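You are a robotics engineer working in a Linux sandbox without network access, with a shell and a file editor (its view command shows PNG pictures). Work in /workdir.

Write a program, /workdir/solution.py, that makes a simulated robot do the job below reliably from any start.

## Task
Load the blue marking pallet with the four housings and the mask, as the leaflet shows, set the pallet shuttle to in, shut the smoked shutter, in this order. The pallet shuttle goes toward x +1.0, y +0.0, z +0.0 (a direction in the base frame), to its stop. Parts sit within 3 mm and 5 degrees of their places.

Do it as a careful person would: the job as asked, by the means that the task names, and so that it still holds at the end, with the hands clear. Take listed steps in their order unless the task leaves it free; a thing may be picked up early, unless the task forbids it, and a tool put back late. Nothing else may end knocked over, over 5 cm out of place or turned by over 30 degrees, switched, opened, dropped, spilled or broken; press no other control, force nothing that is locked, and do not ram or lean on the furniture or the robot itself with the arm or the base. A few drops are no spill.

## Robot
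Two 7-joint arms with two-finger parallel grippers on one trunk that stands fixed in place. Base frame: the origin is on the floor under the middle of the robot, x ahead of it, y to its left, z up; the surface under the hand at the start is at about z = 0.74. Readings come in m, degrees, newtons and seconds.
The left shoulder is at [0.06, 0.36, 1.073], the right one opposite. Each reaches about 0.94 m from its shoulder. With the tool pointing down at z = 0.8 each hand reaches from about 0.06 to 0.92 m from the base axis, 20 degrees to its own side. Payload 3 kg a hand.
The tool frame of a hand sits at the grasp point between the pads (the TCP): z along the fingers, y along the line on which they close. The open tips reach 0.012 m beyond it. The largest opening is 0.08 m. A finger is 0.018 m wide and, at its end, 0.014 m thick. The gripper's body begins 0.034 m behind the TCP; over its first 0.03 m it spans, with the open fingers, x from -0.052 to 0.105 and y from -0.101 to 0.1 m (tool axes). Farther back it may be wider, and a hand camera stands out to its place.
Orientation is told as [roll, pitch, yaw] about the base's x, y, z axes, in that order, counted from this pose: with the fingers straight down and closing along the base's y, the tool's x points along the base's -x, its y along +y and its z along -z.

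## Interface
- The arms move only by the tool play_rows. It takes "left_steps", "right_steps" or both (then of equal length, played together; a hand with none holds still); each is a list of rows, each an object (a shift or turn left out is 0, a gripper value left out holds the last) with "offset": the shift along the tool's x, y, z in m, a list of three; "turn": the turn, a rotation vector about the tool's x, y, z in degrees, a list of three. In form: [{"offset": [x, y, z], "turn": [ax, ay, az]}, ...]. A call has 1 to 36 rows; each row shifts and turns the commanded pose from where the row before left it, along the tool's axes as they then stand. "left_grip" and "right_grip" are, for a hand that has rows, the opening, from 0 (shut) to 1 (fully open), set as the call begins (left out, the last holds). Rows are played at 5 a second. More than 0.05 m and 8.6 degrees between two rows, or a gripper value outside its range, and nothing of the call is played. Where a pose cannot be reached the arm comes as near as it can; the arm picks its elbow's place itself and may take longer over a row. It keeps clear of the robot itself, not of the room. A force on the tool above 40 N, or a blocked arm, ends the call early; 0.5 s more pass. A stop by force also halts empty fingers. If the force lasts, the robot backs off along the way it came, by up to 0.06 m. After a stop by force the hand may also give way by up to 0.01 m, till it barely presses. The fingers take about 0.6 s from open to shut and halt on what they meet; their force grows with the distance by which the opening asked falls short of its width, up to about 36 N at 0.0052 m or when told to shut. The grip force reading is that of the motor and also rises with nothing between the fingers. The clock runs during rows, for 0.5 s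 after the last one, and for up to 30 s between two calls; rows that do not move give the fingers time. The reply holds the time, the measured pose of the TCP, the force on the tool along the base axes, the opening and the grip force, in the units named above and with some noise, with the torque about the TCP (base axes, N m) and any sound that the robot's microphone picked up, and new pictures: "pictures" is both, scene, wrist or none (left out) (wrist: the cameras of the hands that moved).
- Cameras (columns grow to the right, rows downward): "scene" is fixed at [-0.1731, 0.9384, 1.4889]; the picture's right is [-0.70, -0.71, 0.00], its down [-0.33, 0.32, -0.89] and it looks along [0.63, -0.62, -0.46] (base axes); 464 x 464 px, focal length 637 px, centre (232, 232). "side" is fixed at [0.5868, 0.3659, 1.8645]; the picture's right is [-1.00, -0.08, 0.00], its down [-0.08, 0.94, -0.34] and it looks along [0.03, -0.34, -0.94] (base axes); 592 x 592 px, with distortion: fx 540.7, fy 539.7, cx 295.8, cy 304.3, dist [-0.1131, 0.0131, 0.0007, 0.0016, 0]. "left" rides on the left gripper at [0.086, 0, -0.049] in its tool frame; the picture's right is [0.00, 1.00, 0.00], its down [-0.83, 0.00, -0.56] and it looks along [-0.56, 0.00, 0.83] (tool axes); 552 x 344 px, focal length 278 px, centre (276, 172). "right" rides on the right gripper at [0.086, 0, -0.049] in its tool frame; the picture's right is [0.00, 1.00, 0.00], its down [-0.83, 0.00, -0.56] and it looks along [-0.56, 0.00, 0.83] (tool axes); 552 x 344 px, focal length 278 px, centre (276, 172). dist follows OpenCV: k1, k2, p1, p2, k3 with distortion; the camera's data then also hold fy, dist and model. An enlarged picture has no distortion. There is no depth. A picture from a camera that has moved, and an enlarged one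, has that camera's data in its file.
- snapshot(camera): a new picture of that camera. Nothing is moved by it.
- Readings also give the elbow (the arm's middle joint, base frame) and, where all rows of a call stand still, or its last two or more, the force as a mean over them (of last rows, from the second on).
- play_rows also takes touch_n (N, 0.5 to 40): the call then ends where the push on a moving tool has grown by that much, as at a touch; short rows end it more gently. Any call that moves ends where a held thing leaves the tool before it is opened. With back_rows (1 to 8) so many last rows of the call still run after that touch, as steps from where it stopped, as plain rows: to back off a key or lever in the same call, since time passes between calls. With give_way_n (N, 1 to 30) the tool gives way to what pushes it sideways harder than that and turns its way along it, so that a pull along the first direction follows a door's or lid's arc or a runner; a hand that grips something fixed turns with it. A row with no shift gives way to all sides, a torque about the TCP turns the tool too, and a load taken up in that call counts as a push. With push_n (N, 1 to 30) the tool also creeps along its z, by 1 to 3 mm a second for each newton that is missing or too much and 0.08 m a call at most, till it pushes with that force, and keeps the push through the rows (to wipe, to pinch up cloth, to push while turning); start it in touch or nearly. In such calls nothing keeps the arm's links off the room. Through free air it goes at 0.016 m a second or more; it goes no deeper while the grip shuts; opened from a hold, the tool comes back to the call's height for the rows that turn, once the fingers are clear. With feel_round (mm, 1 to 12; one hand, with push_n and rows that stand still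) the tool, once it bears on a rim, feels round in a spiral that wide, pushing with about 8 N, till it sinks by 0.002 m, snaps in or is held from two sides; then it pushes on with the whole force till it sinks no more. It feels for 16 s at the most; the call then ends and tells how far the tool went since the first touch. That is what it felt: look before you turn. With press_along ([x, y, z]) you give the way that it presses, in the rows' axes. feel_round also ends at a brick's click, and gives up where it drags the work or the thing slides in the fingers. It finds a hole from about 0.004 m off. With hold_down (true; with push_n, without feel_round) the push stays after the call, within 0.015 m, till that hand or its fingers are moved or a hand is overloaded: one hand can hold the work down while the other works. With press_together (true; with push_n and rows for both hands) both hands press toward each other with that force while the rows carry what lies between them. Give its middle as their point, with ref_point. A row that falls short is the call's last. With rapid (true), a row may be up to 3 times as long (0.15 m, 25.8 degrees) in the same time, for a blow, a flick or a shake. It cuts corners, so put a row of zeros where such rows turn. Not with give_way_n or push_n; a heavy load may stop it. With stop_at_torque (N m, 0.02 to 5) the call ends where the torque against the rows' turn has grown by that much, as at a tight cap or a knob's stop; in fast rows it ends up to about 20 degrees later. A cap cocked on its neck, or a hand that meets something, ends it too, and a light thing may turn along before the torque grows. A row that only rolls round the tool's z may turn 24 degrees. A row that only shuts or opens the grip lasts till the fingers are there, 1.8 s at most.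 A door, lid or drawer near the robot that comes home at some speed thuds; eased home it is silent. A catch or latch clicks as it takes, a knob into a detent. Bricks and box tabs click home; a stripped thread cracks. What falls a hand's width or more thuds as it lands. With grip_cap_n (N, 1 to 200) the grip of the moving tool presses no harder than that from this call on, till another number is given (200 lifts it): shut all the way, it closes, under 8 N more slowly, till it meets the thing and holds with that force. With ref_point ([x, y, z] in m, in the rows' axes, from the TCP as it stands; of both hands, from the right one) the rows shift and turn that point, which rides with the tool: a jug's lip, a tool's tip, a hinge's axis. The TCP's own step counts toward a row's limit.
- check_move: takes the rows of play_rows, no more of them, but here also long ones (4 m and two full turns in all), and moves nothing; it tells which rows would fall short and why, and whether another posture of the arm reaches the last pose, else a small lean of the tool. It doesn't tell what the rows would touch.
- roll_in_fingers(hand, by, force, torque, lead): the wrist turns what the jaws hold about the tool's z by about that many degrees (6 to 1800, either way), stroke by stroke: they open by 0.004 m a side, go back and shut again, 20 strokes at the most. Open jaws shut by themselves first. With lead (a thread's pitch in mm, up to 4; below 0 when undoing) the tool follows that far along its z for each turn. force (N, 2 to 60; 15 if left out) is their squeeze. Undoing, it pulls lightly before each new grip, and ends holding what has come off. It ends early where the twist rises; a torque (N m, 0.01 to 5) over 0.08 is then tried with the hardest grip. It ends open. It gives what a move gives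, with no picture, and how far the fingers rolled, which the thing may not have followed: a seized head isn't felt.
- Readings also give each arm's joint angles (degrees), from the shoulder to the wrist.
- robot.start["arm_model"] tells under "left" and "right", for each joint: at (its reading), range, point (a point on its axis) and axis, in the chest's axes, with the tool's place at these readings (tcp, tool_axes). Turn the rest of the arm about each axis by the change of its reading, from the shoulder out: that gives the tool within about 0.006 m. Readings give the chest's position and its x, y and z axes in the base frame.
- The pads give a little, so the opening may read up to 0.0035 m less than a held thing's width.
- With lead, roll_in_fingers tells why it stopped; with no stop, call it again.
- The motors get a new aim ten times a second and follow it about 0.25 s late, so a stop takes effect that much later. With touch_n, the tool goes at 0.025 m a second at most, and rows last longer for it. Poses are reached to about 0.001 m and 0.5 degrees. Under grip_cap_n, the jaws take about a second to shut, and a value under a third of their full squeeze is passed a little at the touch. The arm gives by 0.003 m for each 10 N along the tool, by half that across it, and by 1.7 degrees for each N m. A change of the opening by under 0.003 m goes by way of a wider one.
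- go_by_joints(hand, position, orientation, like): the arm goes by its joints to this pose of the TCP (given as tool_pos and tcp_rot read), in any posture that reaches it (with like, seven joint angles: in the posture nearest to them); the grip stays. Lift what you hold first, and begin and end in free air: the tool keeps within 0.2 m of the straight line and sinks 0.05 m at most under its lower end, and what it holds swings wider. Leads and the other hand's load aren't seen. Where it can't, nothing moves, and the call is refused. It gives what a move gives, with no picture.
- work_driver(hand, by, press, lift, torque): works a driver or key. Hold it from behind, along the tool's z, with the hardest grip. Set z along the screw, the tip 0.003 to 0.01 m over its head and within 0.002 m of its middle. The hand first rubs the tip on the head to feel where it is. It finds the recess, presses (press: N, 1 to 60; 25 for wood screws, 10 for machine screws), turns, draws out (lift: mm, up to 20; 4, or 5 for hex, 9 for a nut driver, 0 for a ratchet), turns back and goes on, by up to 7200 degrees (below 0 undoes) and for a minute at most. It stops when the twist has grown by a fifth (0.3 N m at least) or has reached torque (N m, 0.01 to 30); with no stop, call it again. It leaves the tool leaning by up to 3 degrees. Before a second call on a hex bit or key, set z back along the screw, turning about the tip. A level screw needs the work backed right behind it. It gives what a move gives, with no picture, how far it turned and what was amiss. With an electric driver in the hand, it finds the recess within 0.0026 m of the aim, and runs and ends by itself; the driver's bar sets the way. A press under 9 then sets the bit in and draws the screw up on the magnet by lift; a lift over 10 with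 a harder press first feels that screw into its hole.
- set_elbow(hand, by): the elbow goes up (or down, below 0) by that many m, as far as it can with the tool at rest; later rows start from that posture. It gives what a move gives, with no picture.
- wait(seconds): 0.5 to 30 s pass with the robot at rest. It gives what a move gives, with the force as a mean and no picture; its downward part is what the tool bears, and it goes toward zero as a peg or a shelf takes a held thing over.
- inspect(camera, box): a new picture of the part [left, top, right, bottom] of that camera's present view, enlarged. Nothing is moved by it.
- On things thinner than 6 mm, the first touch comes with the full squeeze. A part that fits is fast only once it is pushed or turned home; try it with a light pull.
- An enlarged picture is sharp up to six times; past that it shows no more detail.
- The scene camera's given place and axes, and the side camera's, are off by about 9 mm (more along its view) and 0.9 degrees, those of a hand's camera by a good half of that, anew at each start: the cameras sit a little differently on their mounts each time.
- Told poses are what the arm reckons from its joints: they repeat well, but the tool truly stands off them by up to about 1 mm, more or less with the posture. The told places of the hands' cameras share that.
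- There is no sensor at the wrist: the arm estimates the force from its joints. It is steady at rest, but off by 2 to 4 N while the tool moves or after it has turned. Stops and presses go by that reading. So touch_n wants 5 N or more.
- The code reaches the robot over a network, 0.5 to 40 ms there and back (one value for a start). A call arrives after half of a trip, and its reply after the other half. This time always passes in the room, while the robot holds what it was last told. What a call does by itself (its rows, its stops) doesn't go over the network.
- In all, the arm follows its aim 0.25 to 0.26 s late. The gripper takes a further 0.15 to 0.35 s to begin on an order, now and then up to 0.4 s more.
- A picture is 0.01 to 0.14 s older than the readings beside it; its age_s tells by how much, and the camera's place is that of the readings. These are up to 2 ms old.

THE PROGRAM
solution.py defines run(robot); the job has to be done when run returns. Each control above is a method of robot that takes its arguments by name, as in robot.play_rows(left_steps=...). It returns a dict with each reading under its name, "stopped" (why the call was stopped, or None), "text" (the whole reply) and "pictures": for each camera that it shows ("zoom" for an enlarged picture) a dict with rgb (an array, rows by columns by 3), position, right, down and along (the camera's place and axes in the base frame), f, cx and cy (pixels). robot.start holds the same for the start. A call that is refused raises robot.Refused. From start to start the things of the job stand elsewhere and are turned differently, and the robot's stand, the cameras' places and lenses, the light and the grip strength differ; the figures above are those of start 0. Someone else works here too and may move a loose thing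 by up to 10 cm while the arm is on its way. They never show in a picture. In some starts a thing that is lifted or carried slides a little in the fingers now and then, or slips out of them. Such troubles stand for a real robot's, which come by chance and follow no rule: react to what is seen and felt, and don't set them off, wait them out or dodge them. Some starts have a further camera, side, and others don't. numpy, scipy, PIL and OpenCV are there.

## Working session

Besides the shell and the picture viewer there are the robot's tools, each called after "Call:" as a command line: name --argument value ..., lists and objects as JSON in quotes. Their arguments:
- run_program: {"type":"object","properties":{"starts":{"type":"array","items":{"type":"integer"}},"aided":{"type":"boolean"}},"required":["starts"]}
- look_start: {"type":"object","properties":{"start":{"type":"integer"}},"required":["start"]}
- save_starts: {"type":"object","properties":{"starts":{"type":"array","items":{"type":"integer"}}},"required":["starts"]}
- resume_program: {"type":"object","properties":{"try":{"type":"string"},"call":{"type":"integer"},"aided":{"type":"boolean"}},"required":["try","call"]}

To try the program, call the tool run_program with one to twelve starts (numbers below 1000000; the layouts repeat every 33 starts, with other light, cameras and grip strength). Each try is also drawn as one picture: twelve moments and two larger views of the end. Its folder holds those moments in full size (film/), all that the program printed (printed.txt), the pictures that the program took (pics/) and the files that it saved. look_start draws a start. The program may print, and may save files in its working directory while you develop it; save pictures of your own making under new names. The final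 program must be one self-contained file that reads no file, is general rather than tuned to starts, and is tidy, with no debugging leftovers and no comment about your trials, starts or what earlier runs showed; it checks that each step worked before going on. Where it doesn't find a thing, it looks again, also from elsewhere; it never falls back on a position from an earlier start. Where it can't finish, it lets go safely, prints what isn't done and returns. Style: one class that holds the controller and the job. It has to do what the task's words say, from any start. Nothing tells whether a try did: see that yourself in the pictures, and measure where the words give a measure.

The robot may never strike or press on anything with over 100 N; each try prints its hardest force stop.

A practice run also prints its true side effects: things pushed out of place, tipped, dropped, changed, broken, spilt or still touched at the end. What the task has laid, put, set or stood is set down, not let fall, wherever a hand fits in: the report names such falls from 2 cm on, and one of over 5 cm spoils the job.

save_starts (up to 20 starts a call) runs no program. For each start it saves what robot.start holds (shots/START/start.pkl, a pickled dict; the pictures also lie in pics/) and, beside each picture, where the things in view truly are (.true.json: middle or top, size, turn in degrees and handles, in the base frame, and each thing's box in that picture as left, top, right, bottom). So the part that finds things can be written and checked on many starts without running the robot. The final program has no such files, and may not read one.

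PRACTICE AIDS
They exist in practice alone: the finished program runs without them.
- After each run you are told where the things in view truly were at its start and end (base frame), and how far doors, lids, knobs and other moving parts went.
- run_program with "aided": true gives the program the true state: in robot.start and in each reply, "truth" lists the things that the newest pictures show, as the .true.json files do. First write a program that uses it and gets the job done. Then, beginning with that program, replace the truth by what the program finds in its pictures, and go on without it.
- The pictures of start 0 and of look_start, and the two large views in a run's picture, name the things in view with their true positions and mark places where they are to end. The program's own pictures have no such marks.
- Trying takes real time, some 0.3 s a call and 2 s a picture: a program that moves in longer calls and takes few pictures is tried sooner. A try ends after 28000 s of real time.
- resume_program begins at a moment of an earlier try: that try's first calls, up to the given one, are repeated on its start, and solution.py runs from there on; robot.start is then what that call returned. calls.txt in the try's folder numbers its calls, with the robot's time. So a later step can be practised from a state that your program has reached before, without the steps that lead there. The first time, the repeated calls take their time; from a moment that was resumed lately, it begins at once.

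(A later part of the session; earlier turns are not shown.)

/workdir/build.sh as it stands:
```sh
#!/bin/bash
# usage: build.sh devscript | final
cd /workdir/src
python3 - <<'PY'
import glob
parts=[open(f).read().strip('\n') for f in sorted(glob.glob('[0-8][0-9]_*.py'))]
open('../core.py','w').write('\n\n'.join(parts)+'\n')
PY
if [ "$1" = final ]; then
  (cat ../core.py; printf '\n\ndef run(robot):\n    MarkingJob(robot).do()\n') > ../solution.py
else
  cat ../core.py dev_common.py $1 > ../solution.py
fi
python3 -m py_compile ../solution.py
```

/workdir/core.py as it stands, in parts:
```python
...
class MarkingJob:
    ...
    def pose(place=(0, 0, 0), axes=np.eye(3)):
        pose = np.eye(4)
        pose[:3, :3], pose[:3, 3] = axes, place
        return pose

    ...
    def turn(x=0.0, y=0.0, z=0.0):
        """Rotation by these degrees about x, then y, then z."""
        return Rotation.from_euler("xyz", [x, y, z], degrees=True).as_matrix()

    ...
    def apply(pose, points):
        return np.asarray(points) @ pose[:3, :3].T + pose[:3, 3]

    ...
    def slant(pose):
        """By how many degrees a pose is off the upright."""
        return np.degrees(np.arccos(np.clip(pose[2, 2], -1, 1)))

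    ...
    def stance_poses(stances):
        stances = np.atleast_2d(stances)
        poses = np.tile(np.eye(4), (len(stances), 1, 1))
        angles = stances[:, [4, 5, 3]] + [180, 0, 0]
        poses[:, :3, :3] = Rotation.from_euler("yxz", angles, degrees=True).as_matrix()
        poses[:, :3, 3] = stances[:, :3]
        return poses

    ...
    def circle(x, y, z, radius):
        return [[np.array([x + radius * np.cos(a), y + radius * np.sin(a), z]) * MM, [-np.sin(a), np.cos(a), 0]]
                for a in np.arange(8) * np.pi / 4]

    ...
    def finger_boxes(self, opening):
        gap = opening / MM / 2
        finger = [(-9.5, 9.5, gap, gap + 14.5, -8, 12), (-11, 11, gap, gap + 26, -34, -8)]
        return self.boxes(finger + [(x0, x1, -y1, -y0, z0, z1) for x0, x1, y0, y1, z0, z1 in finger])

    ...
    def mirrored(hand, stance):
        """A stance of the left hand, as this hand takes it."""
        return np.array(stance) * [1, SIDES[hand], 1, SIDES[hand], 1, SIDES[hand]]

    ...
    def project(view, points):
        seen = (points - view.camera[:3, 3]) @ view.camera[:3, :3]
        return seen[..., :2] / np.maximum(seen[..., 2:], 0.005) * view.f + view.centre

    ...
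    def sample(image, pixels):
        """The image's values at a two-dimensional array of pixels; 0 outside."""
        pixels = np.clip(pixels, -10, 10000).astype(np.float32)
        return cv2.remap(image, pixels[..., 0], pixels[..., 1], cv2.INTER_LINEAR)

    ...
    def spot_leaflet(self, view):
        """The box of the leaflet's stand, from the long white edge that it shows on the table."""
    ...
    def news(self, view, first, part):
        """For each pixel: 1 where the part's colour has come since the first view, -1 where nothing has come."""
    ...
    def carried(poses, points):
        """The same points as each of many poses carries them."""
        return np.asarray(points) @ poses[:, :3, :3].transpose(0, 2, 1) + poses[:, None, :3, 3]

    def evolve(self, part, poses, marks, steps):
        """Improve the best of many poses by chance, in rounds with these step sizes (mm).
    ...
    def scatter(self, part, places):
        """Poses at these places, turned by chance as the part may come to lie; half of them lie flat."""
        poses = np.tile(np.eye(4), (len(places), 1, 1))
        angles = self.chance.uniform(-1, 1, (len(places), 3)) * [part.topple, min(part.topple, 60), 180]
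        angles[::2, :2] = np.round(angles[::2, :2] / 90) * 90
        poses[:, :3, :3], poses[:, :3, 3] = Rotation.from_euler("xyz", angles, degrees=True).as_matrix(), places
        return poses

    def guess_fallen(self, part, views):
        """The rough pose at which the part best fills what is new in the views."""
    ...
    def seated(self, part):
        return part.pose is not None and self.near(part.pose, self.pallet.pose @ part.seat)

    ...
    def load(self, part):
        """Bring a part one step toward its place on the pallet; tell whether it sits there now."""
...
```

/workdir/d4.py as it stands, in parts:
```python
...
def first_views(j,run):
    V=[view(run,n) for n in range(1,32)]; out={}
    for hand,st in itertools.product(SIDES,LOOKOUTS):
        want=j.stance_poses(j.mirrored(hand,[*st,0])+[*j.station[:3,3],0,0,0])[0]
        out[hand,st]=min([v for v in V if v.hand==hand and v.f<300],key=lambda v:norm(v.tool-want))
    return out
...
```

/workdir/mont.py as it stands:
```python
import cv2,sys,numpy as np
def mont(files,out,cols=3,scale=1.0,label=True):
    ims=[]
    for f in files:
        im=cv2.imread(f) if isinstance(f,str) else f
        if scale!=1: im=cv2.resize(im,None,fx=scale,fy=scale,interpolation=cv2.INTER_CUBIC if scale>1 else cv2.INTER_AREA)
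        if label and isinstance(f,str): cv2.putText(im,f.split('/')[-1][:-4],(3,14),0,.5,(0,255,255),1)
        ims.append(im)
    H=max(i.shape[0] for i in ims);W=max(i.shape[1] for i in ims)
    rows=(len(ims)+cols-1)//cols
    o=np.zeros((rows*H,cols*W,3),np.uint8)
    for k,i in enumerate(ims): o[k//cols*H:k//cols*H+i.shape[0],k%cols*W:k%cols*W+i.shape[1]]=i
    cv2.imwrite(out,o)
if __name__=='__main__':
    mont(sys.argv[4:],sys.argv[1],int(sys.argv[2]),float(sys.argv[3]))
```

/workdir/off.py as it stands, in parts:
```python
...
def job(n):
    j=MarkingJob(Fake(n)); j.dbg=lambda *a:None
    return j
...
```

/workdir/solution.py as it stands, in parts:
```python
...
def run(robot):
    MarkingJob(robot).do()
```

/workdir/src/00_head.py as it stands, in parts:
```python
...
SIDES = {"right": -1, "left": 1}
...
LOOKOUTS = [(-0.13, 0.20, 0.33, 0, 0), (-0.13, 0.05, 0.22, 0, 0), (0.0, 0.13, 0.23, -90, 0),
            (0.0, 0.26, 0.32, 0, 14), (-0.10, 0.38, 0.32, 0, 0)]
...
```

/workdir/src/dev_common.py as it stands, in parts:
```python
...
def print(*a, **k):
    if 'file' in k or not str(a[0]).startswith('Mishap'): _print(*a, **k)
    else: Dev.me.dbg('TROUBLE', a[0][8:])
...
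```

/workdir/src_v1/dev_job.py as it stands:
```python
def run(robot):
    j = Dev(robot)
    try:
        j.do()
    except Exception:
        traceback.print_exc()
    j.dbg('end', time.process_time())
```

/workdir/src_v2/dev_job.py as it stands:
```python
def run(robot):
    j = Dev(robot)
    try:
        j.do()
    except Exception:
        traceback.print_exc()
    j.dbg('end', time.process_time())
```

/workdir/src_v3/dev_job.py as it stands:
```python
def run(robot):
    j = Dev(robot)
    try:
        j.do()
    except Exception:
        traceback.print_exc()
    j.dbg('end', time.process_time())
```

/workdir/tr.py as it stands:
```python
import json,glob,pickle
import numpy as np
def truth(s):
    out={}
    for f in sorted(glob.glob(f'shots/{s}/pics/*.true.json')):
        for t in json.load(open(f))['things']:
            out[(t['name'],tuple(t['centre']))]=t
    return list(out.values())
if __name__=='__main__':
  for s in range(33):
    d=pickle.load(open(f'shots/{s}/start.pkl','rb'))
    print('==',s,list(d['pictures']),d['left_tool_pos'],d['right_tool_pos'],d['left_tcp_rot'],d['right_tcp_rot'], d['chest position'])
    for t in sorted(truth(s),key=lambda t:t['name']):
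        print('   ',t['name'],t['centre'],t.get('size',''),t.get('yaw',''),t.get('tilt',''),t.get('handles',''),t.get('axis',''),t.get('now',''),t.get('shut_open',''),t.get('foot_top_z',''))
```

View /workdir/v/b.png

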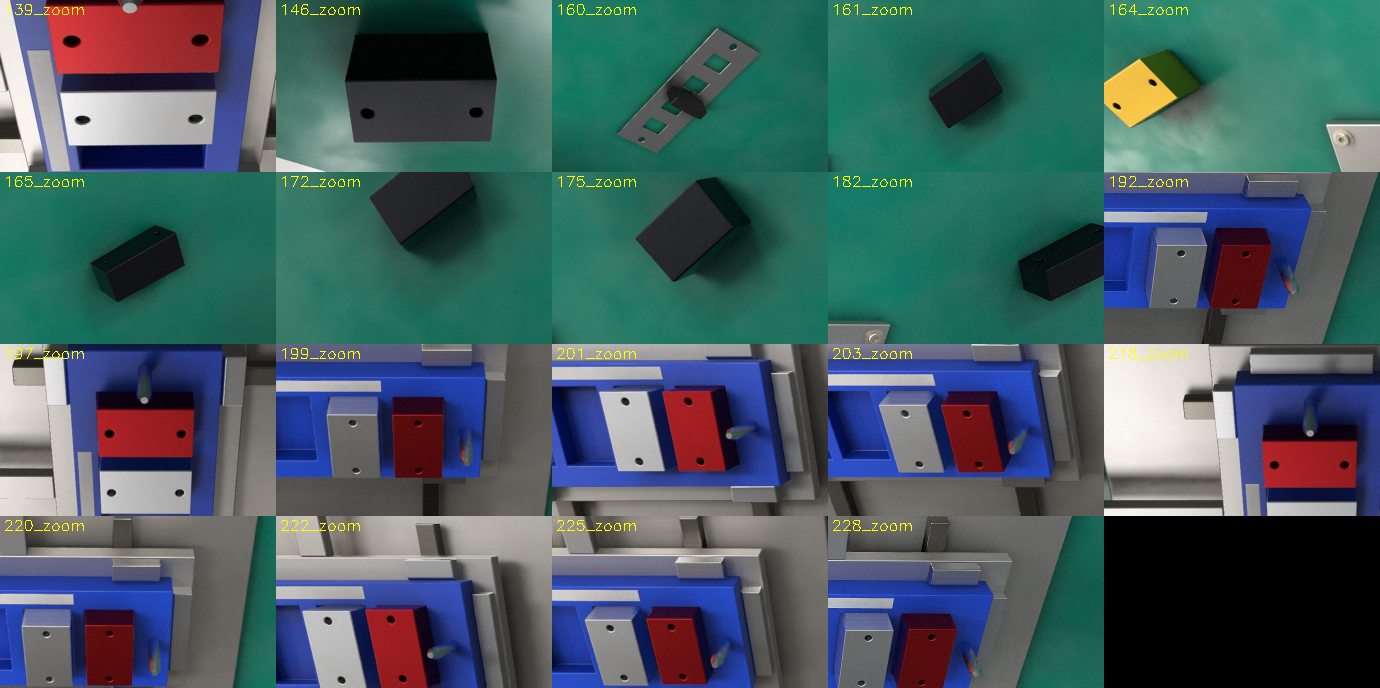

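```bash
cd /workdir && ./build.sh dev_job.py && cat ins.py mc.py | head -120
```

```text
import re,glob,sys,collections,numpy as np
c=collections.Counter()
for f in sorted(sum((glob.glob(f'runs/{g}/log.txt') for g in sys.argv[1:]),[])):
    ch=[];pl=''
    for l in open(f):
        if '] plan' in l: ch=[]; pl=re.sub(r'\s+',' ',re.sub(r'(\d)\.\d*',r'\1',l))[:95]
        if 'picked' in l: w=l.split()[2]
        if 'hold change' in l: ch.append(np.array(re.findall(r'-?\d+\.\d*',l),float))
        if ch and ('shows' in l or 'TROUBLE' in l):
            ok='shows' in l; c[len(ch),ok]+=1
            if len(ch)>1 or np.abs(ch[0][:6]).max()>2 or ch[0][6]<0.7 or not ok: print(f.split('/')[1],pl,'w',w,'|',len(ch),ok or l[14:60].strip(),[tuple(np.round(x[[0,2,4,6]],1).tolist()) for x in ch[:3]])
            ch=[]
print(sorted(c.items()))
# Monte Carlo of the planner: moved and fallen parts
from t4 import *
import sys,re
def rand_pose(j,part,rng,kind):
    for _ in range(2000):
        if kind=='moved':
            a=rng.uniform(0,6.28); p=part.pose.copy(); p[:2,3]+=rng.uniform(0.03,0.1)*np.array([np.cos(a),np.sin(a)])
            p[:3,:3]=j.turn(z=rng.uniform(-30,30))@p[:3,:3]; need=0.01
        else:
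            R=j.turn(z=rng.uniform(0,360))@[j.turn(x=90),j.turn(x=180),j.turn(y=90),np.eye(3)][rng.choice(4,p=[.5,.3,.05,.15])]
            t=rng.uniform(0,1); xy=part.pose[:2,3]*t+(1-t)*(j.pallet.pose@part.seat)[:2,3]+rng.normal(0,0.025,2)
            p=j.pose([*xy,0],R); p[2,3]=0.74-j.lowest_corner(part,p)[2]; need=0.0
            rel=xy-j.station[:2,3]
            if -0.103<rel[0]<0.272 and abs(rel[1])<0.123: p[2,3]+=0.0081
        if p[0,3]>j.station[0,3]-0.18 and j.clearance(p@part.boxes,j.scenery(without=part))>need: return p
def trial(s,seed,kind):
    rng=np.random.default_rng(seed); j=copy.deepcopy(J[s]); k=rng.integers(5 if kind=='moved' else 4); part=j.parts[k]
    if part.pose is None: return 'skip'
    for q in j.parts[:k]: q.pose=j.pallet.pose@q.seat
    part.pose=rand_pose(j,part,rng,kind); o='%s at %s sl%.0f:'%(part.colour,np.round((part.pose[:3,3]-j.station[:3,3])*1000),j.slant(part.pose))
    for n in range(8):
        t=j.plan(part)
        if t is None:
            try: k=j.plan_drag(part)
            except RuntimeError: return 'FAIL '+o+' picks %d'%len(j.picks(part,SQUARE_GRASP+AWKWARD_GRASPS+SKEW_GRASPS))
            sh=(k.end-k.stance)[:3]; o+=' DRAG %s(y%.0f t%.0f %s)'%(k.hand[0],k.stance[3],k.stance[4],np.round(sh[:2]*1000))
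            if not route_ok(j,k.hand,j.mirrored(k.hand,REST),k.stance+k.way_in[-1],0,NO_BOXES): o+=' NOROUTE0'
            part.pose=j.pose(sh)@part.pose; continue
        pick,put=t
        g=pick.grasp; h=g.hand
        o+=" %s(t%.0f>%.0f %s)"%(h[0]+(" SKEW%d"%g.skew if g.skew else ""),pick.stance[4],put.stance[4],np.round((put.place[:2,3]-j.station[:2,3])*1000))
        if not route_ok(j,h,j.mirrored(h,REST),pick.stance+pick.bare[-1],pick.opening,NO_BOXES): o+=' NOROUTE1'
        part.pose=None
        if not route_ok(j,h,pick.stance+pick.laden[-1],put.stance+put.laden[-1],g.width,g.hold@part.boxes): o+=' NOROUTE2'
        if put.entry: return 'ok%d '%(n+1)+o
        part.pose=j.toppled(part,put.place)
        if j.slant(put.place)>3:
            part.pose[:2,3]+=rng.normal(0,0.003,2); part.pose[:3,:3]=j.turn(z=rng.normal(0,4))@part.pose[:3,:3]
    return 'LOOP '+o
import copy
if __name__=='__main__':
    kind,a,b=sys.argv[1],int(sys.argv[2]),int(sys.argv[3]); J={}
    for seed in range(a,b):
        s=seed%33
        if s not in J: J[s]=setup(s); J[s].robot=None
        t0=time.time(); r=trial(s,seed,kind); print(seed,s,'%.2f'%J[s].station[0,3],re.sub(r'\s+',' ',r).replace('.',''),'%.0fs'%(time.time()-t0),flush=True)
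```

Call:
run_program --starts '[107]'

```text
start 107: the program ran to its end; ended at 335 s after 222 calls; force stops 0; side effects: none; picture: runs/030_start107/film.png
truly, at the start (base frame, m): sensor housing middle [0.58, 0.164, 0.751], turned 152.0 degrees; sensor housing middle [0.718, 0.217, 0.751], turned 97.0 degrees; sensor housing middle [0.599, 0.311, 0.751], turned 27.0 degrees; sensor housing middle [0.608, -0.177, 0.751], turned -154.0 degrees; marking mask middle [0.862, 0.386, 0.751], turned 149.0 degrees; pallet shuttle middle [0.723, 0.04, 0.763], slid to 0.0 (shut 0.0, open 0.195); smoked shutter middle [0.868, 0.04, 0.894], slid to 0.0846 (shut 0.0, open 0.085); marking pallet middle [0.735, 0.04, 0.785], turned -90.0 degrees
truly, at the end (base frame, m): sensor housing middle [0.93, 0.089, 0.782], turned 90.0 degrees; sensor housing middle [0.929, 0.058, 0.782], turned 90.0 degrees; sensor housing middle [0.929, 0.024, 0.782], turned 90.0 degrees; sensor housing middle [0.93, -0.007, 0.782], turned -90.0 degrees; marking mask middle [0.93, 0.041, 0.804], turned 90.0 degrees; pallet shuttle middle [0.918, 0.04, 0.763], slid to 0.195 (shut 0.0, open 0.195); smoked shutter middle [0.868, 0.04, 0.81], slid to -0.0 (shut 0.0, open 0.085)
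truly, parts that move: pallet shuttle slides from 0 (shut) to 195 (open) mm: 0 at the start, 0 to 195 on the way, 195 at the end; smoked shutter slides from 0 (shut) to 85 (open) mm: 84.6 at the start, -0 to 84.6 on the way, -0 at the end
Done: the pallet is loaded, the shuttle is in and the shutter is shut.
```

```bash
cd /workdir && ./build.sh final && cat t4.py | head -50; cat runs/029_start107/pics/159_left.json; ls runs/030_start107 | head -80 | tr '\n' ' '; grep -n "shows\|calib" runs/030_start107/log.txt; ls runs/029_start107/pics/*_left.png runs/029_start107/pics/*_right.png | xargs -n1 basename | tr '\n' ' '
```

```text
from off import *
import time,json
def colour_of(s,t):
    best=None
    for f in sorted(glob.glob(f'shots/{s}/pics/*.true.json')):
        for u in json.load(open(f))['things']:
            if u['name']==t['name'] and u['centre']==t['centre'] and 'box' in u:
                im=cv2.imread(f.replace('.true.json','.png'))[...,::-1].astype(float); l,tp,r,b=u['box']
                p=im[max(tp,0):b,max(l,0):r].reshape(-1,3)
                if len(p) and (best is None or len(p)>len(best)): best=p
    p=best+4; red=(p[:,0]>2*p[:,1]).mean(); gold=((p[:,0]>.95*p[:,1])&(p[:,1]>1.5*p[:,2])).mean()
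    return np.array([red*3,((p[:,1]<1.3*p[:,0])&(p[:,0]<1.3*p[:,2])&(p[:,1]>80)).mean(),(p.max(1)<45).mean(),gold*3])
def setup(s):
    from scipy.optimize import linear_sum_assignment
    j=job(s); T=truth(s); j.can_follow=lambda *a:True; j.calibrated={'left','right'}
    P=[t for t in T if 'shuttle' in t['name']][0]; x,y=P['handles'][0][0]+0.135,P['handles'][0][1]
    j.station=j.pallet.pose=j.pose([x,y,0.78])
    L=[t for t in T if t['name']=='leaflet']
    c,a=(np.array(L[0]['centre'][:2]),L[0]['yaw']+90) if L else (np.array([x+0.27,y-0.33]),0)
    ax=j.turn(z=a); f=np.array([*c,0.74])-0.0965*ax[:,0]
    j.leaflet=j.pose(f,ax@j.turn(y=-62))@j.boxes([(-4,305,-216,216,-150,4)])
    H=[t for t in T if 'housing' in t['name']]
    r,c=linear_sum_assignment(-np.array([colour_of(s,t) for t in H]))
    for i,k in zip(r,c): j.parts[k].pose=j.pose(H[i]['centre'][:2]+[0.751],j.turn(z=H[i]['yaw']+90))
    for t in T:
        if 'mask' in t['name']: j.parts[4].pose=j.pose(t['centre'][:2]+[0.74],j.turn(z=t['yaw']+90))
    return j
def route_ok(j,hand,a,b,op,load):
    return j.route(hand,a,b,np.concatenate([j.boxes(HAND),j.finger_boxes(op),load]),j.obstacles()) is not None
def simulate(j):
    out=[]
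    for part in j.parts:
        if part.pose is None: out.append(part.colour[:3]+' unknown'); part.pose=j.pallet.pose@part.seat; continue
        o=part.colour[:3]
        for k in range(3):
            try: pick,put=j.plan(part)
            except RuntimeError as e: o+=' FAIL'; part.pose=j.pallet.pose@part.seat; break
            g=pick.grasp; h=g.hand
            o+=' %s(y%.0f>%.0f t%.0f m%.0f,%.0f%s)'%(h[0],pick.stance[3],put.stance[3],pick.stance[4],pick.mark,put.mark,'' if put.entry else ' ASIDE')
            if not route_ok(j,h,j.mirrored(h,REST),pick.stance+pick.bare[-1],pick.opening,NO_BOXES): o+=' NOROUTE1'
            part.pose=None
            if not route_ok(j,h,pick.stance+pick.laden[-1],put.stance+put.laden[-1],g.width,g.hold@part.boxes): o+=' NOROUTE2'
            part.pose=put.place
            if not route_ok(j,h,put.stance+put.bare[-1],j.mirrored(h,REST),put.opening,NO_BOXES): o+=' NOROUTE3'
            if put.entry: break
        out.append(o)
    return out
if __name__=='__main__':
  for s in (map(int,sys.argv[1:]) if len(sys.argv)>1 else range(33)):
    t0=time.time(); j=setup(s); out=simulate(j)
{"position": [0.5179, 0.2396, 1.157], "right": [-0.0026, 1.0, 0.0042], "down": [0.8253, -0.0003, 0.5646], "along": [0.5646, 0.005, -0.8253], "f": 278.5, "cx": 276.0, "cy": 172.0, "age_s": 0.027}calls.txt film film.png fits.pkl log.txt pics printed.txt solution.py view001.pkl view002.pkl view003.pkl view004.pkl view005.pkl view006.pkl view007.pkl view008.pkl view009.pkl view010.pkl view011.pkl view012.pkl view013.pkl view014.pkl view015.pkl view016.pkl view017.pkl view018.pkl view019.pkl view020.pkl view021.pkl view022.pkl view023.pkl view024.pkl view025.pkl view026.pkl view027.pkl view028.pkl view029.pkl view030.pkl view031.pkl view032.pkl view033.pkl view034.pkl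 view035.pkl view036.pkl view037.pkl view038.pkl view039.pkl view040.pkl view041.pkl view042.pkl view043.pkl view044.pkl view045.pkl view046.pkl view047.pkl view048.pkl view049.pkl view050.pkl view051.pkl view052.pkl view053.pkl view054.pkl view055.pkl view056.pkl view057.pkl 7:[30] calib left [734.97  39.74 779.42]
27:[62] calib right [735.21  40.33 780.06]
61:[129]    shows red housing
76:[159]    shows silver housing
91:[192]    shows black housing
116:[235]    shows gold housing
131:[274]    shows mask
000_left.png 000_right.png 010_right.png 014_left.png 025_left.png 032_left.png 036_left.png 038_left.png 041_left.png 054_right.png 060_right.png 062_right.png 067_right.png 069_right.png 071_right.png 074_right.png 076_right.png 081_right.png 083_right.png 087_left.png 159_left.png 163_left.png 169_left.png 171_left.png 174_left.png 179_right.png 181_right.png 185_right.png 187_right.png 190_right.png 230_right.png 233_right.png 236_right.png 238_right.png 240_right.png 243_left.png 246_left.png 248_left.png 250_left.png 252_left.png 281_left.png 285_left.png 289_left.png 291_left.png 294_left.png 300_right.png 302_right.png 306_right.png 309_right.png 311_right.png 350_right.png 352_right.png 354_right.png 356_right.png 358_right.png 362_left.png 364_left.png 367_left.png 369_left.png 371_left.png 443_right.png 446_right.png 449_right.png 451_right.png 453_right.png 457_left.png 460_left.png 463_left.png 465_left.png 467_left.png 485_right.png 488_right.png 491_right.png 494_right.png 496_right.png 499_left.png 503_left.png 506_left.png 508_left.png 511_left.png 552_right.png 554_right.png 556_right.png 558_right.png 561_right.png 565_left.png 568_left.png 571_left.png 573_left.png 575_left.png 591_right.png 594_right.png 598_right.png 602_right.png 604_right.png 607_left.png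 611_left.png 614_left.png 616_left.png 619_left.png 634_right.png 637_right.png 641_right.png 645_right.png 647_right.png 650_left.png 654_left.png 657_left.png 659_left.png 662_left.png 
```

```bash
cd /workdir && cat off.py && cat > rec.py <<'E'
from off import *
import json
def recon(run,devrun,last):
    V=[pickle.load(open(f,'rb')) for f in sorted(glob.glob(f'runs/{devrun}/view*.pkl'))[:last]]
    n=int(run.split('start')[1]); j=job(n%33)
    told={}
    for h in SIDES:
        told[h]=j.mount[h].copy()
    for d in V: j.mount[d['hand']]=inv(d['tool'])@d['camera']
    j.station=V[-1]['station']; j.calibrated=set(SIDES)
    for p in j.parts+[j.pallet]: p.pose=V[-1]['poses'][p.name]
    D=[d for d in V]
    def cam(f):
        c=json.load(open(f)); return c,j.pose(c['position'],np.column_stack([c['right'],c['down'],c['along']]))
    # told mount of this start: from a dev view and its picture
    def view(num,hand,gap=0.08):
        f=glob.glob(f'runs/{run}/pics/{num:03d}_*.json')[0]; c,C=cam(f)
        tool=C@inv(TOLD[hand]); im=cv2.imread(f.replace('.json','.png'))[...,::-1]
        return SimpleNamespace(n=num,image=cv2.GaussianBlur(im.astype(np.float32),(0,0),0.8),f=c['f'],centre=np.array([c['cx'],c['cy']])-.5,camera=tool@j.mount[hand],tool=tool,fingers=tool@j.finger_boxes(gap))
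    TOLD={}
    for h in SIDES:
        d=[d for d in V if d['hand']==h and d['f']<300][1]
        fs=sorted(glob.glob(f'runs/{devrun}/pics/*_{h}.json'))
        f=min(fs,key=lambda f:norm(cam(f)[1]-d['camera'])); TOLD[h]=inv(d['tool'])@cam(f)[1]
    def lookout(v,hand):
        return min(((hand,st) for st in LOOKOUTS),key=lambda l:norm(j.stance_poses(j.mirrored(hand,[*l[1],0])+[*j.station[:3,3],0,0,0])[0]-v.tool))
    return j,view,lookout
E
cat > r107.py <<'E'
from rec import *
j,view,lookout=recon('029_start107','030_start107',40)
def group(nums):
    o={}
    for n in nums:
        h='left' if glob.glob(f'runs/029_start107/pics/{n:03d}_left.png') else 'right'
        v=view(n,h); o[lookout(v,h)]=v
    return o
j.first_views=group([25,32,36,38,41,54,60,62,67,69,71,74,76,81,83,87][:0] or [25,32,36,38,41,69,71,74,76,81])
print([(k,v.n) for k,v in j.first_views.items()])
for p in j.parts: print(p.name,None if p.pose is None else p.pose[:3,3],j.seated(p))
E
python r107.py; head -50 runs/029_start107/calls.txt | tail -42 | awk '{printf "%s:%s ",$1,$4}'; grep -n "fit" runs/030_start107/log.txt | head -40 | cut -c1-120
```

```text
import pickle,glob,sys,cv2,numpy as np,importlib
from types import SimpleNamespace
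from tr import truth
import core
from core import *
np.set_printoptions(suppress=True, precision=2, linewidth=220)
class Fake:
    def __init__(s,n): s.start=pickle.load(open(f'shots/{n%33}/start.pkl','rb'))
def job(n):
    j=MarkingJob(Fake(n)); j.dbg=lambda *a:None
    return j
def view(run,n):
    d=pickle.load(open(f'runs/{run}/view{n:03d}.pkl','rb')); d['image']=d['image'].astype(np.float32)
    return SimpleNamespace(**d)
def true_poses(n):
    out={}
    for t in truth(n%33):
        out[t['name']]=t
    return out
[(('left', (-0.13, 0.2, 0.33, 0, 0)), 25), (('left', (-0.13, 0.05, 0.22, 0, 0)), 32), (('left', (0.0, 0.13, 0.23, -90, 0)), 36), (('left', (0.0, 0.26, 0.32, 0, 14)), 38), (('left', (-0.1, 0.38, 0.32, 0, 0)), 41), (('right', (-0.1, 0.38, 0.32, 0, 0)), 69), (('right', (-0.13, 0.2, 0.33, 0, 0)), 71), (('right', (-0.13, 0.05, 0.22, 0, 0)), 74), (('right', (0.0, 0.13, 0.23, -90, 0)), 76), (('right', (0.0, 0.26, 0.32, 0, 14)), 81)]
red housing [0.58 0.17 0.75] False
silver housing [0.72 0.22 0.75] False
black housing [0.6  0.31 0.75] False
gold housing [ 0.61 -0.18  0.75] False
mask [0.86 0.38 0.74] False
9:play_rows 10:play_rows 11:snapshot 12:play_rows 13:inspect 14:play_rows 15:set_elbow 16:inspect 17:play_rows 18:inspect 19:play_rows 20:snapshot 21:inspect 22:inspect 23:inspect 24:inspect 25:inspect 26:play_rows 27:snapshot 28:inspect 29:play_rows 30:snapshot 31:play_rows 32:snapshot 33:play_rows 34:snapshot 35:play_rows 36:play_rows 37:inspect 38:play_rows 39:set_elbow 40:inspect 41:play_rows 42:set_elbow 43:inspect 44:play_rows 45:snapshot 46:inspect 47:inspect 48:inspect 49:play_rows 50:snapshot 2:[22]     fit 3 pallet [737.1   36.46 779.06] [-0.25 -0.01 -0.21] sup 0.96
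4:[27]     fit 4 pallet [731.49  38.36 778.06] [ 0.43  0.   -0.29] sup 0.92
6:[30]     fit 5 pallet [736.78  35.27 779.43] [-0.16  0.09 -0.48] sup 0.94
9:[33]     fit 7 mask [864.63 381.85 740.01] [-0.   -0.   57.36] sup 0.68
10:[33]     fit 8 gold housing [1126.22 -363.95  751.03] [ -0.     0.   139.47] sup 0.3
11:[33]     fit 9 black housing [600.08 312.11 750.99] [ -0.    -0.   115.55] sup 0.86
12:[33]     fit 10 silver housing [ 991.62 -171.08  751.  ] [  0.     0.   134.47] sup 0.0
13:[33]     fit 11 silver housing [716.33 215.77 751.01] [ 0.   -0.    5.52] sup 0.84
14:[33]     fit 12 red housing [577.16 166.78 751.01] [-0.  -0.  60.7] sup 0.75
16:[36]     fit 14 gold housing [ 601.25 -175.22  750.99] [  0.    -0.   114.65] sup 0.71
22:[53]     fit 18 pallet [736.97  43.73 773.56] [ 0.13 -0.03 -0.27] sup 0.99
24:[57]     fit 19 pallet [731.96  42.26 773.06] [-0.03  0.36 -0.29] sup 0.95
26:[62]     fit 20 pallet [739.53  43.75 774.64] [ 0.25 -0.11 -0.23] sup 0.99
29:[64]     fit 22 gold housing [ 609.4  -176.58  751.01] [ -0.    -0.   115.77] sup 0.92
30:[64]     fit 23 silver housing [720.85 218.93 751.  ] [ 0.  -0.   6.8] sup 0.59
31:[64]     fit 24 red housing [581.89 166.29 751.01] [-0.    0.   61.88] sup 0.92
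33:[68]     fit 26 silver housing [718.9  217.38 751.  ] [0.   0.   6.56] sup 0.8
35:[71]     fit 28 mask [151.43 455.99 739.99] [ 0.   -0.   27.14] sup 0.11
41:[85]     fit 34 mask [139.51 474.72 740.  ] [ 0.   -0.   25.44] sup 0.1
46:[96]     fit 38 mask [864.32 381.69 739.99] [ 0.   -0.   57.31] sup 0.71
47:[96]     fit 39 black housing [599.92 312.35 750.99] [ -0.    -0.   115.37] sup 0.87
50:[102]     fit 40 red housing [579.27 164.39 750.14] [-0.57  0.06 60.8 ] sup 0.97
53:[112]     fit 41 red housing [715.19  86.72 822.24] [ 0.16 -0.38 -0.42] sup 0.8
54:[112]     fit 41 red housing [715.19  86.51 822.13] [ 1.07 -0.46 -0.52] sup 0.89
55:[112]     fit 41 pallet [735.11  40.66 780.02] [-0.   -0.   -0.27] sup 0.49
56:[112]     fit 41 pallet [734.42  40.7  779.99] [-0.    0.   -0.96] sup 0.6
59:[129]     fit 42 red housing [734.66  89.94 781.67] [ 0.79 -0.09 -1.06] sup 0.96
60:[129]     fit 42 red housing [734.66  90.31 781.93] [ 1.09 -0.05 -1.19] sup 0.97
64:[132]     fit 43 silver housing [718.1 216.9 750.6] [ 0.93 -0.19  5.09] sup 0.94
67:[142]     fit 44 silver housing [714.79  58.63 822.16] [-0.21 -0.19 -1.12] sup 0.82
68:[142]     fit 44 silver housing [714.77  58.58 822.19] [-0.59 -0.19 -1.12] sup 0.85
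69:[142]     fit 44 pallet [735.1   40.84 779.76] [-0.    0.   -1.27] sup 0.85
70:[142]     fit 44 pallet [735.13  40.83 779.75] [-0.    0.   -1.28] sup 0.88
74:[159]     fit 45 silver housing [734.06  58.05 781.73] [ 0.67 -0.18 -1.26] sup 0.96
75:[159]     fit 45 silver housing [734.06  58.12 781.78] [ 0.73 -0.2  -1.25] sup 0.96
79:[166]     fit 46 black housing [599.84 310.5  750.43] [ -1.24  -0.08 115.6 ] sup 0.96
82:[177]     fit 47 black housing [715.21  23.2  821.99] [ -0.13   0.3  178.55] sup 0.78
83:[177]     fit 47 black housing [714.99  21.74 821.16] [  0.35   0.32 178.51] sup 0.9
84:[177]     fit 47 pallet [735.63  41.06 779.59] [-0.    0.   -1.35] sup 1.0
85:[177]     fit 47 pallet [735.64  41.13 779.62] [-0.    0.   -1.36] sup 1.0
```

```bash
cd /workdir && cat > r107.py <<'E'
from rec import *
from mont import mont
j,view,lookout=recon('029_start107','030_start107',46)
def group(nums):
    o={}
    for n in nums:
        h='left' if glob.glob(f'runs/029_start107/pics/{n:03d}_left.png') else 'right'
        v=view(n,h); o[lookout(v,h)]=v
    return o
j.first_views=group([25,32,36,38,41,54,60,62,67,69])
for v in j.first_views.values():
    if not len(j.leaflet): j.leaflet=j.spot_leaflet(v)
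black=j.parts[2]; black.pose=None
views=group([159,163,169,171,174,179,181,185,187,190])
if __name__=='__main__':
    for p in j.parts: print(p.name,None if p.pose is None else p.pose[:3,3],j.seated(p))
    fs=[]
    for l,v in views.items():
        n=j.news(v,j.first_views[l],black)
        im=np.hstack([v.image[...,::-1],np.dstack([(n+1)*127]*3)]); f=f'v/n{v.n}.png'; cv2.imwrite(f,im); fs.append(f)
    mont(fs,'v/b.png',2,0.7)
    for k in range(4):
        g=j.guess_fallen(black,views); print(g[:3,3]*1000,j.slant(g))
E
python r107.py
```

```text
red housing [0.74 0.09 0.78] True
silver housing [0.74 0.06 0.78] True
black housing None False
gold housing [ 0.61 -0.18  0.75] False
mask [0.86 0.38 0.74] False
[732.38  86.21 783.04] 69.42086906021287
[733.88  85.85 782.51] 103.23786943097025
[731.11  86.28 785.14] 80.39486477942165
[730.73  85.2  783.38] 48.88359880747835[ WARN:0@0.883] global loadsave.cpp:1063 imwrite_ Unsupported depth image for selected encoder is fallbacked to CV_8U.
```

View /workdir/v/b.png

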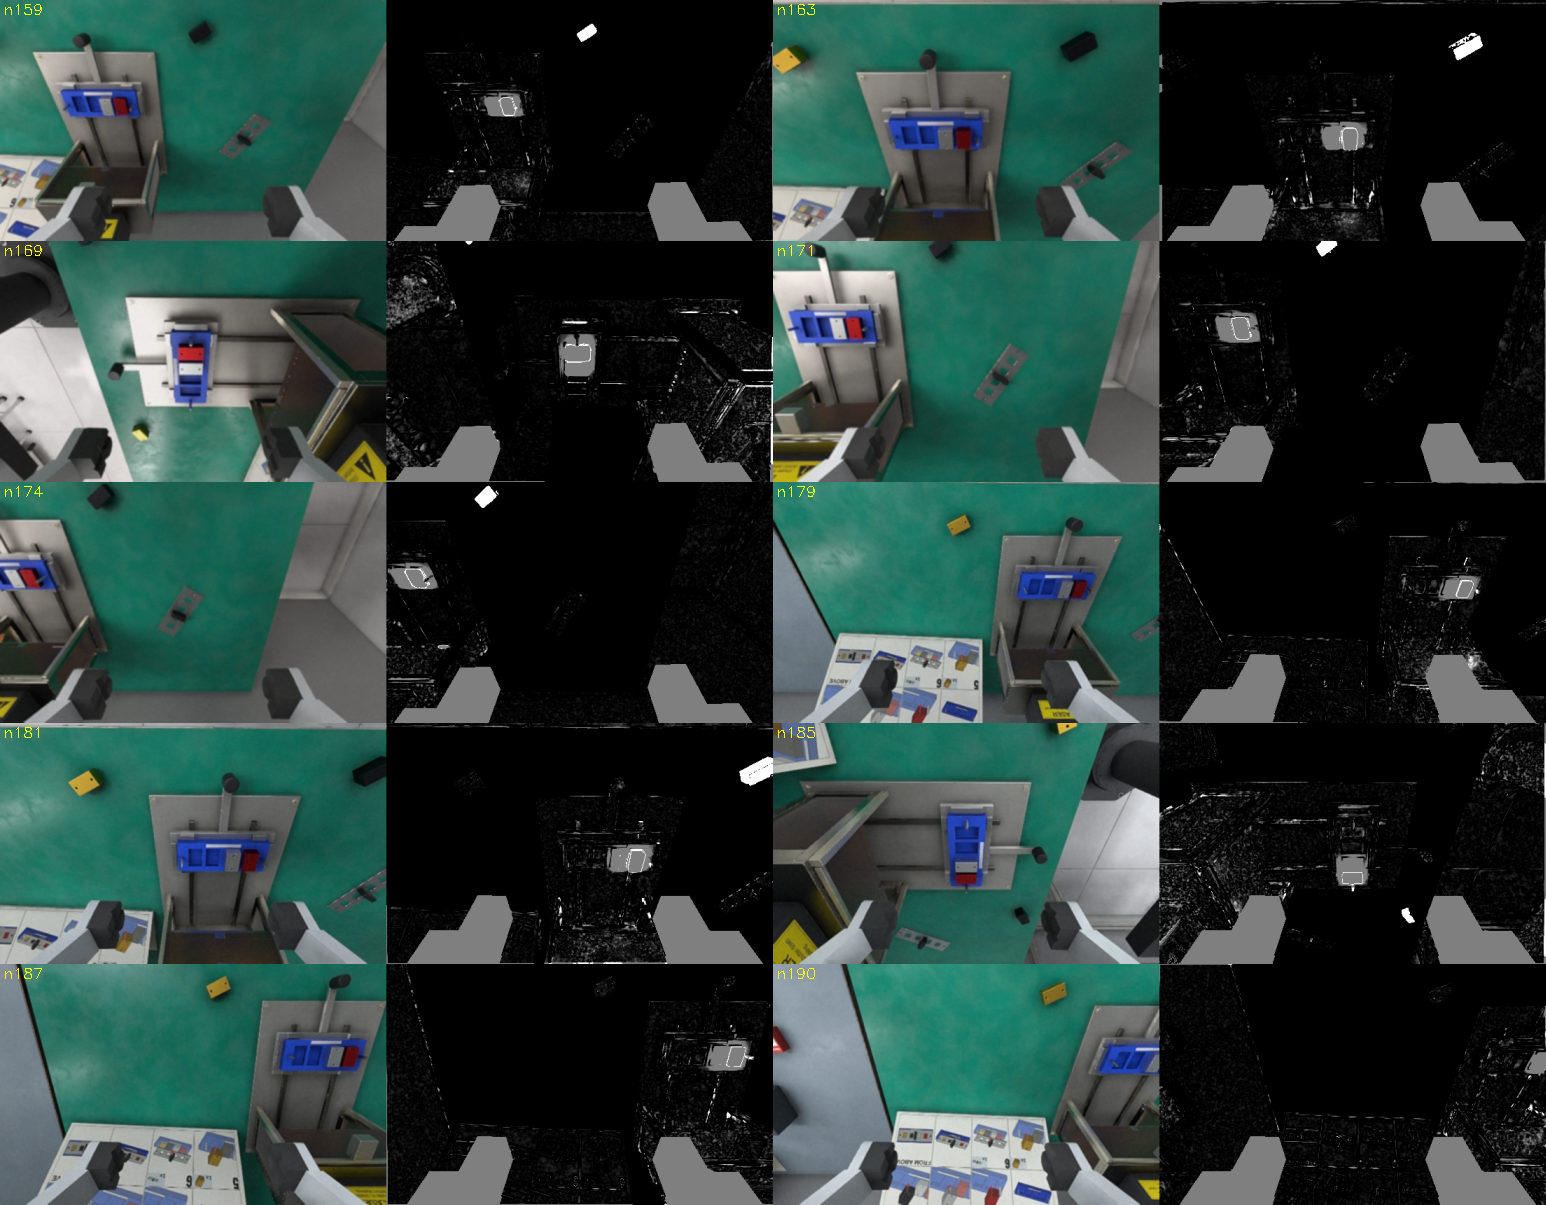

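```bash
cd /workdir && cat > r107b.py <<'E'
from r107 import *
part=black
news=[(v,j.news(v,j.first_views[l],part)) for l,v in views.items()]
grid = list(itertools.product((-0.7, 0.7), np.linspace(-0.9, 0.9, 5), (-0.7, 0.7)))
filling = j.carried(part.boxes, grid).reshape(-1, 3)
def each(poses):
    points=j.carried(poses,filling)
    return np.array([np.maximum(j.sample(new, j.project(v, points)).mean(1), -0.3) for v, new in news])
for yaw in (-109,-19):
  p=j.pose([0.59,0.258,0.752],j.turn(z=yaw)@j.turn(x=90)); e=each(p[None]); print(e.T,e.sum())
g=j.guess_fallen(black,views); e=each(g[None]); print(e.T,e.sum())
places = j.station[:3, 3] + j.chance.uniform((-0.3, -0.5, -0.035), (0.3, 0.5, 0.03), (30000, 3))
P=j.scatter(part,places); m=each(P).sum(0); o=np.argsort(-m)
near=norm(P[:,:3,3]-[0.59,0.258,0.752],axis=1)<0.025
print('near',near.sum(),'ranks',np.where(near[o])[0][:10],m[o][np.where(near[o])[0][:10]],'400th',m[o[400]],'top',m[o[:5]])
print(np.round(P[o[:400:25],:3,3]*1000))
E
python r107b.py
```

```text
[[-0.    0.21 -0.09 -0.01 -0.3   0.    0.38  0.02  0.    0.  ]] 0.20742187
[[-0.18  0.06  0.    0.12  0.16  0.    0.49  0.01  0.    0.  ]] 0.6707031
[[0.85 0.22 0.38 0.28 0.2  0.31 0.31 0.08 0.12 0.  ]] 2.748568
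near 30 ranks [   0    1    3   14   17 2130 3002 3091 3121 3130] [ 1.31  1.27  1.02  0.23  0.21 -0.3  -0.32 -0.36 -0.38 -0.39] 400th 0.0 top [1.31 1.27 1.14 1.02 0.78]
[[ 587.  266.  752.]
 [ 453.  400.  773.]
 [ 495. -423.  807.]
 [ 440. -448.  772.]
 [ 448. -241.  807.]
 [ 442. -268.  756.]
 [ 472.  326.  792.]
 [ 478. -293.  774.]
 [ 436. -375.  767.]
 [ 471.  253.  801.]
 [ 444.  332.  746.]
 [ 454.  353.  746.]
 [ 439.  378.  782.]
 [ 498. -456.  790.]
 [ 453.  275.  760.]
 [ 468. -271.  791.]]
```

```bash
cd /workdir && cat >> r107b.py <<'E'
P=j.scatter(part,np.array([0.59,0.262,0.752])+j.chance.normal(0,0.015,(5000,3)))
b=j.evolve(part,P,lambda p:each(p).sum(0),[12,10,8,6,4,3,2])[0]; e=each(b[None]); print('local',b[:3,3]*1000,j.slant(b),e.T,e.sum())
fs=[]
for v,new in news:
    im=np.dstack([(new+1)*127]*3).astype(np.uint8).copy()
    for px in j.project(v,j.apply(b,filling)): cv2.circle(im,tuple(int(x) for x in px),1,(0,0,255),-1)
    f=f'v/n{v.n}.png'; cv2.imwrite(f,im); fs.append(f); print(v.n,v.camera[:3,3],j.project(v,b[:3,3]))
mont(fs,'v/b.png',3,0.9)
E
python r107b.py | tail -11
```

```text
local [587.66 259.63 755.92] 80.54084561936921 [[ 0.91  0.52 -0.04  0.23  0.42  0.    0.75 -0.07  0.    0.  ]] 2.7242188
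159 [0.52 0.24 1.16] [285.94  45.99]
163 [0.52 0.09 1.05] [440.89  63.1 ]
169 [0.74 0.26 1.06] [107.23 -19.  ]
171 [0.66 0.3  1.17] [239.28   7.92]
174 [0.55 0.43 1.15] [143.49  23.86]
179 [ 0.52 -0.16  1.17] [586.68  46.58]
181 [ 0.52 -0.01  1.06] [537.97  65.99]
185 [ 0.74 -0.18  1.06] [357.66 275.47]
187 [ 0.65 -0.22  1.17] [640.86  16.38]
190 [ 0.55 -0.34  1.16] [744.88  25.35]
```

View /workdir/v/b.png

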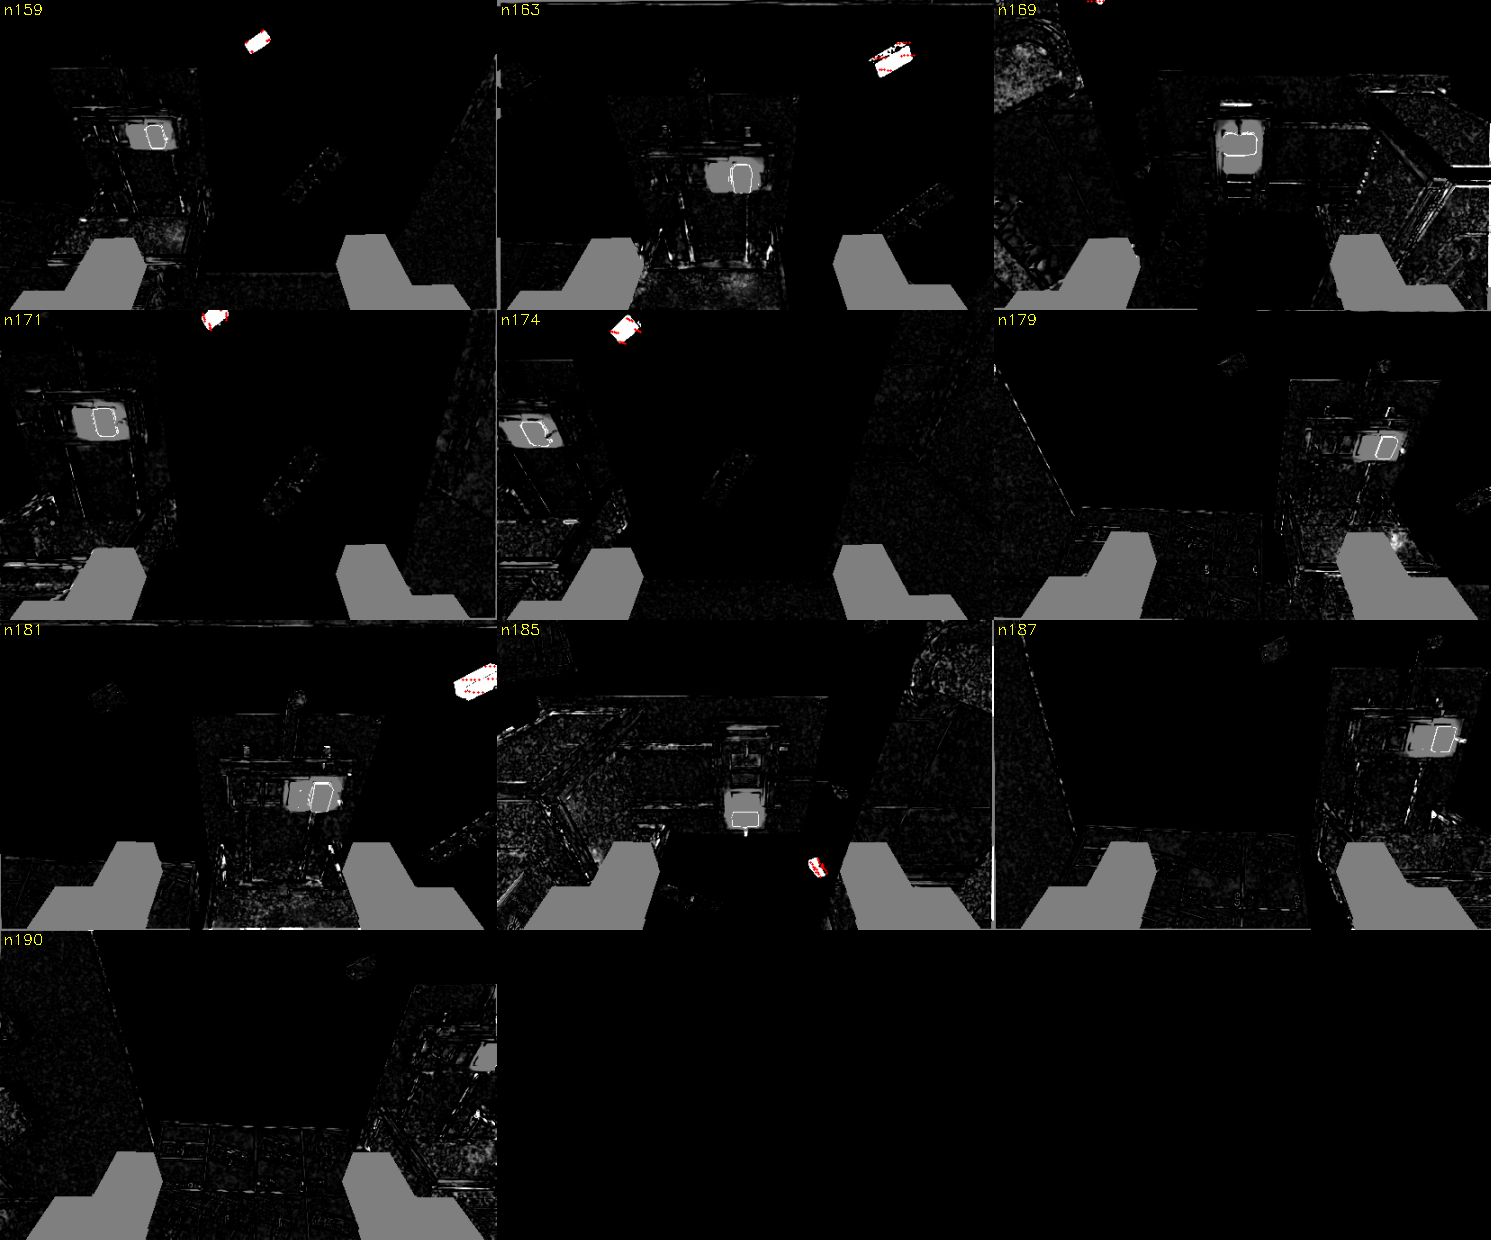

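```bash
cd /workdir && ls *.py && grep -l "guess_fallen" *.py && cat src/dev_fumble.py && ls runs | grep -E "^0(1[4-9]|2[0-8])" | tr '\n' ' '
```

```text
base.py
chk.py
core.py
d1.py
d2.py
d3.py
d4.py
draw.py
drift.py
drops.py
final_candidate_1.py
fit.py
g1.py
h1.py
ins.py
j1.py
lg.py
mc.py
mc2.py
mc3.py
mc4.py
meas.py
meas2.py
mont.py
off.py
ov.py
p1.py
r1.py
r107.py
r107b.py
r2.py
r3.py
r4.py
rec.py
s1.py
s2.py
solution.py
t1.py
t2.py
t3.py
t4.py
t5.py
t6.py
t7.py
t8.py
tr.py
vv.py
core.py
d4.py
final_candidate_1.py
r107.py
r107b.py
s2.py
solution.py
class Fumble(Dev):
    def put(self, visit):
        part, hand, rng = visit.grasp.part, visit.grasp.hand, self.rng
        if visit.entry and part.name in self.todo:
            self.todo.remove(part.name)
            boxes = np.concatenate([self.boxes(HAND), self.finger_boxes(0.06), visit.grasp.hold @ part.boxes])
            for _ in range(50):
                goal = visit.stance + visit.laden[-1]
                goal[:2] = self.station[:2, 3] + [rng.uniform(-0.08, 0.06), SIDES[hand] * rng.uniform(0, 0.14 if part.name != 'mask' else 0.17)]
                goal[2] = rng.uniform(0.82, 0.86)
                goal[3] += rng.uniform(-50, 50)
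                if self.reaches(hand, goal) and self.room([goal], boxes, self.obstacles()) > 0.008: break
            else: return super().put(visit)
            self.travel(hand, goal)
            self.grip(hand, visit.grasp.width + 0.012)
            self.dbg('DROP', part.name, (goal[:3] - self.station[:3, 3]) * 1000)
            raise RuntimeError('(dropped)')
        return super().put(visit)
def run(robot):
    j = Fumble(robot)
    j.rng = np.random.default_rng(int(robot.start['pictures']['left']['rgb'].sum()) + SEED)
    j.todo = [j.parts[i].name for i in j.rng.permutation(5)[:COUNT]]
    try:
        j.do()
    except Exception:
        traceback.print_exc()
    j.dbg('end', time.process_time())
SEED, COUNT = 1, 3
014_start23 014_start35 015_start0 015_start11 015_start2 015_start6 015_start8 015_start9 016_start0 016_start12 016_start13 016_start14 016_start2 016_start6 017_start6 018_start35 018_start46 018_start47 018_start48 018_start49 018_start50 018_start51 018_start52 018_start53 018_start54 019_start46 019_start47 019_start55 019_start56 019_start57 019_start58 019_start59 019_start60 019_start61 019_start62 020_start0 020_start12 020_start13 020_start20 020_start26 020_start6 021_start0 022_start0 023_start13 024_start26 025_start0 026_start26 027_start10 027_start18 027_start19 027_start2 027_start23 027_start29 027_start3 027_start32 028_start16 028_start23 028_start25 028_start3 028_start31 028_start32 028_start5 028_start8 
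```

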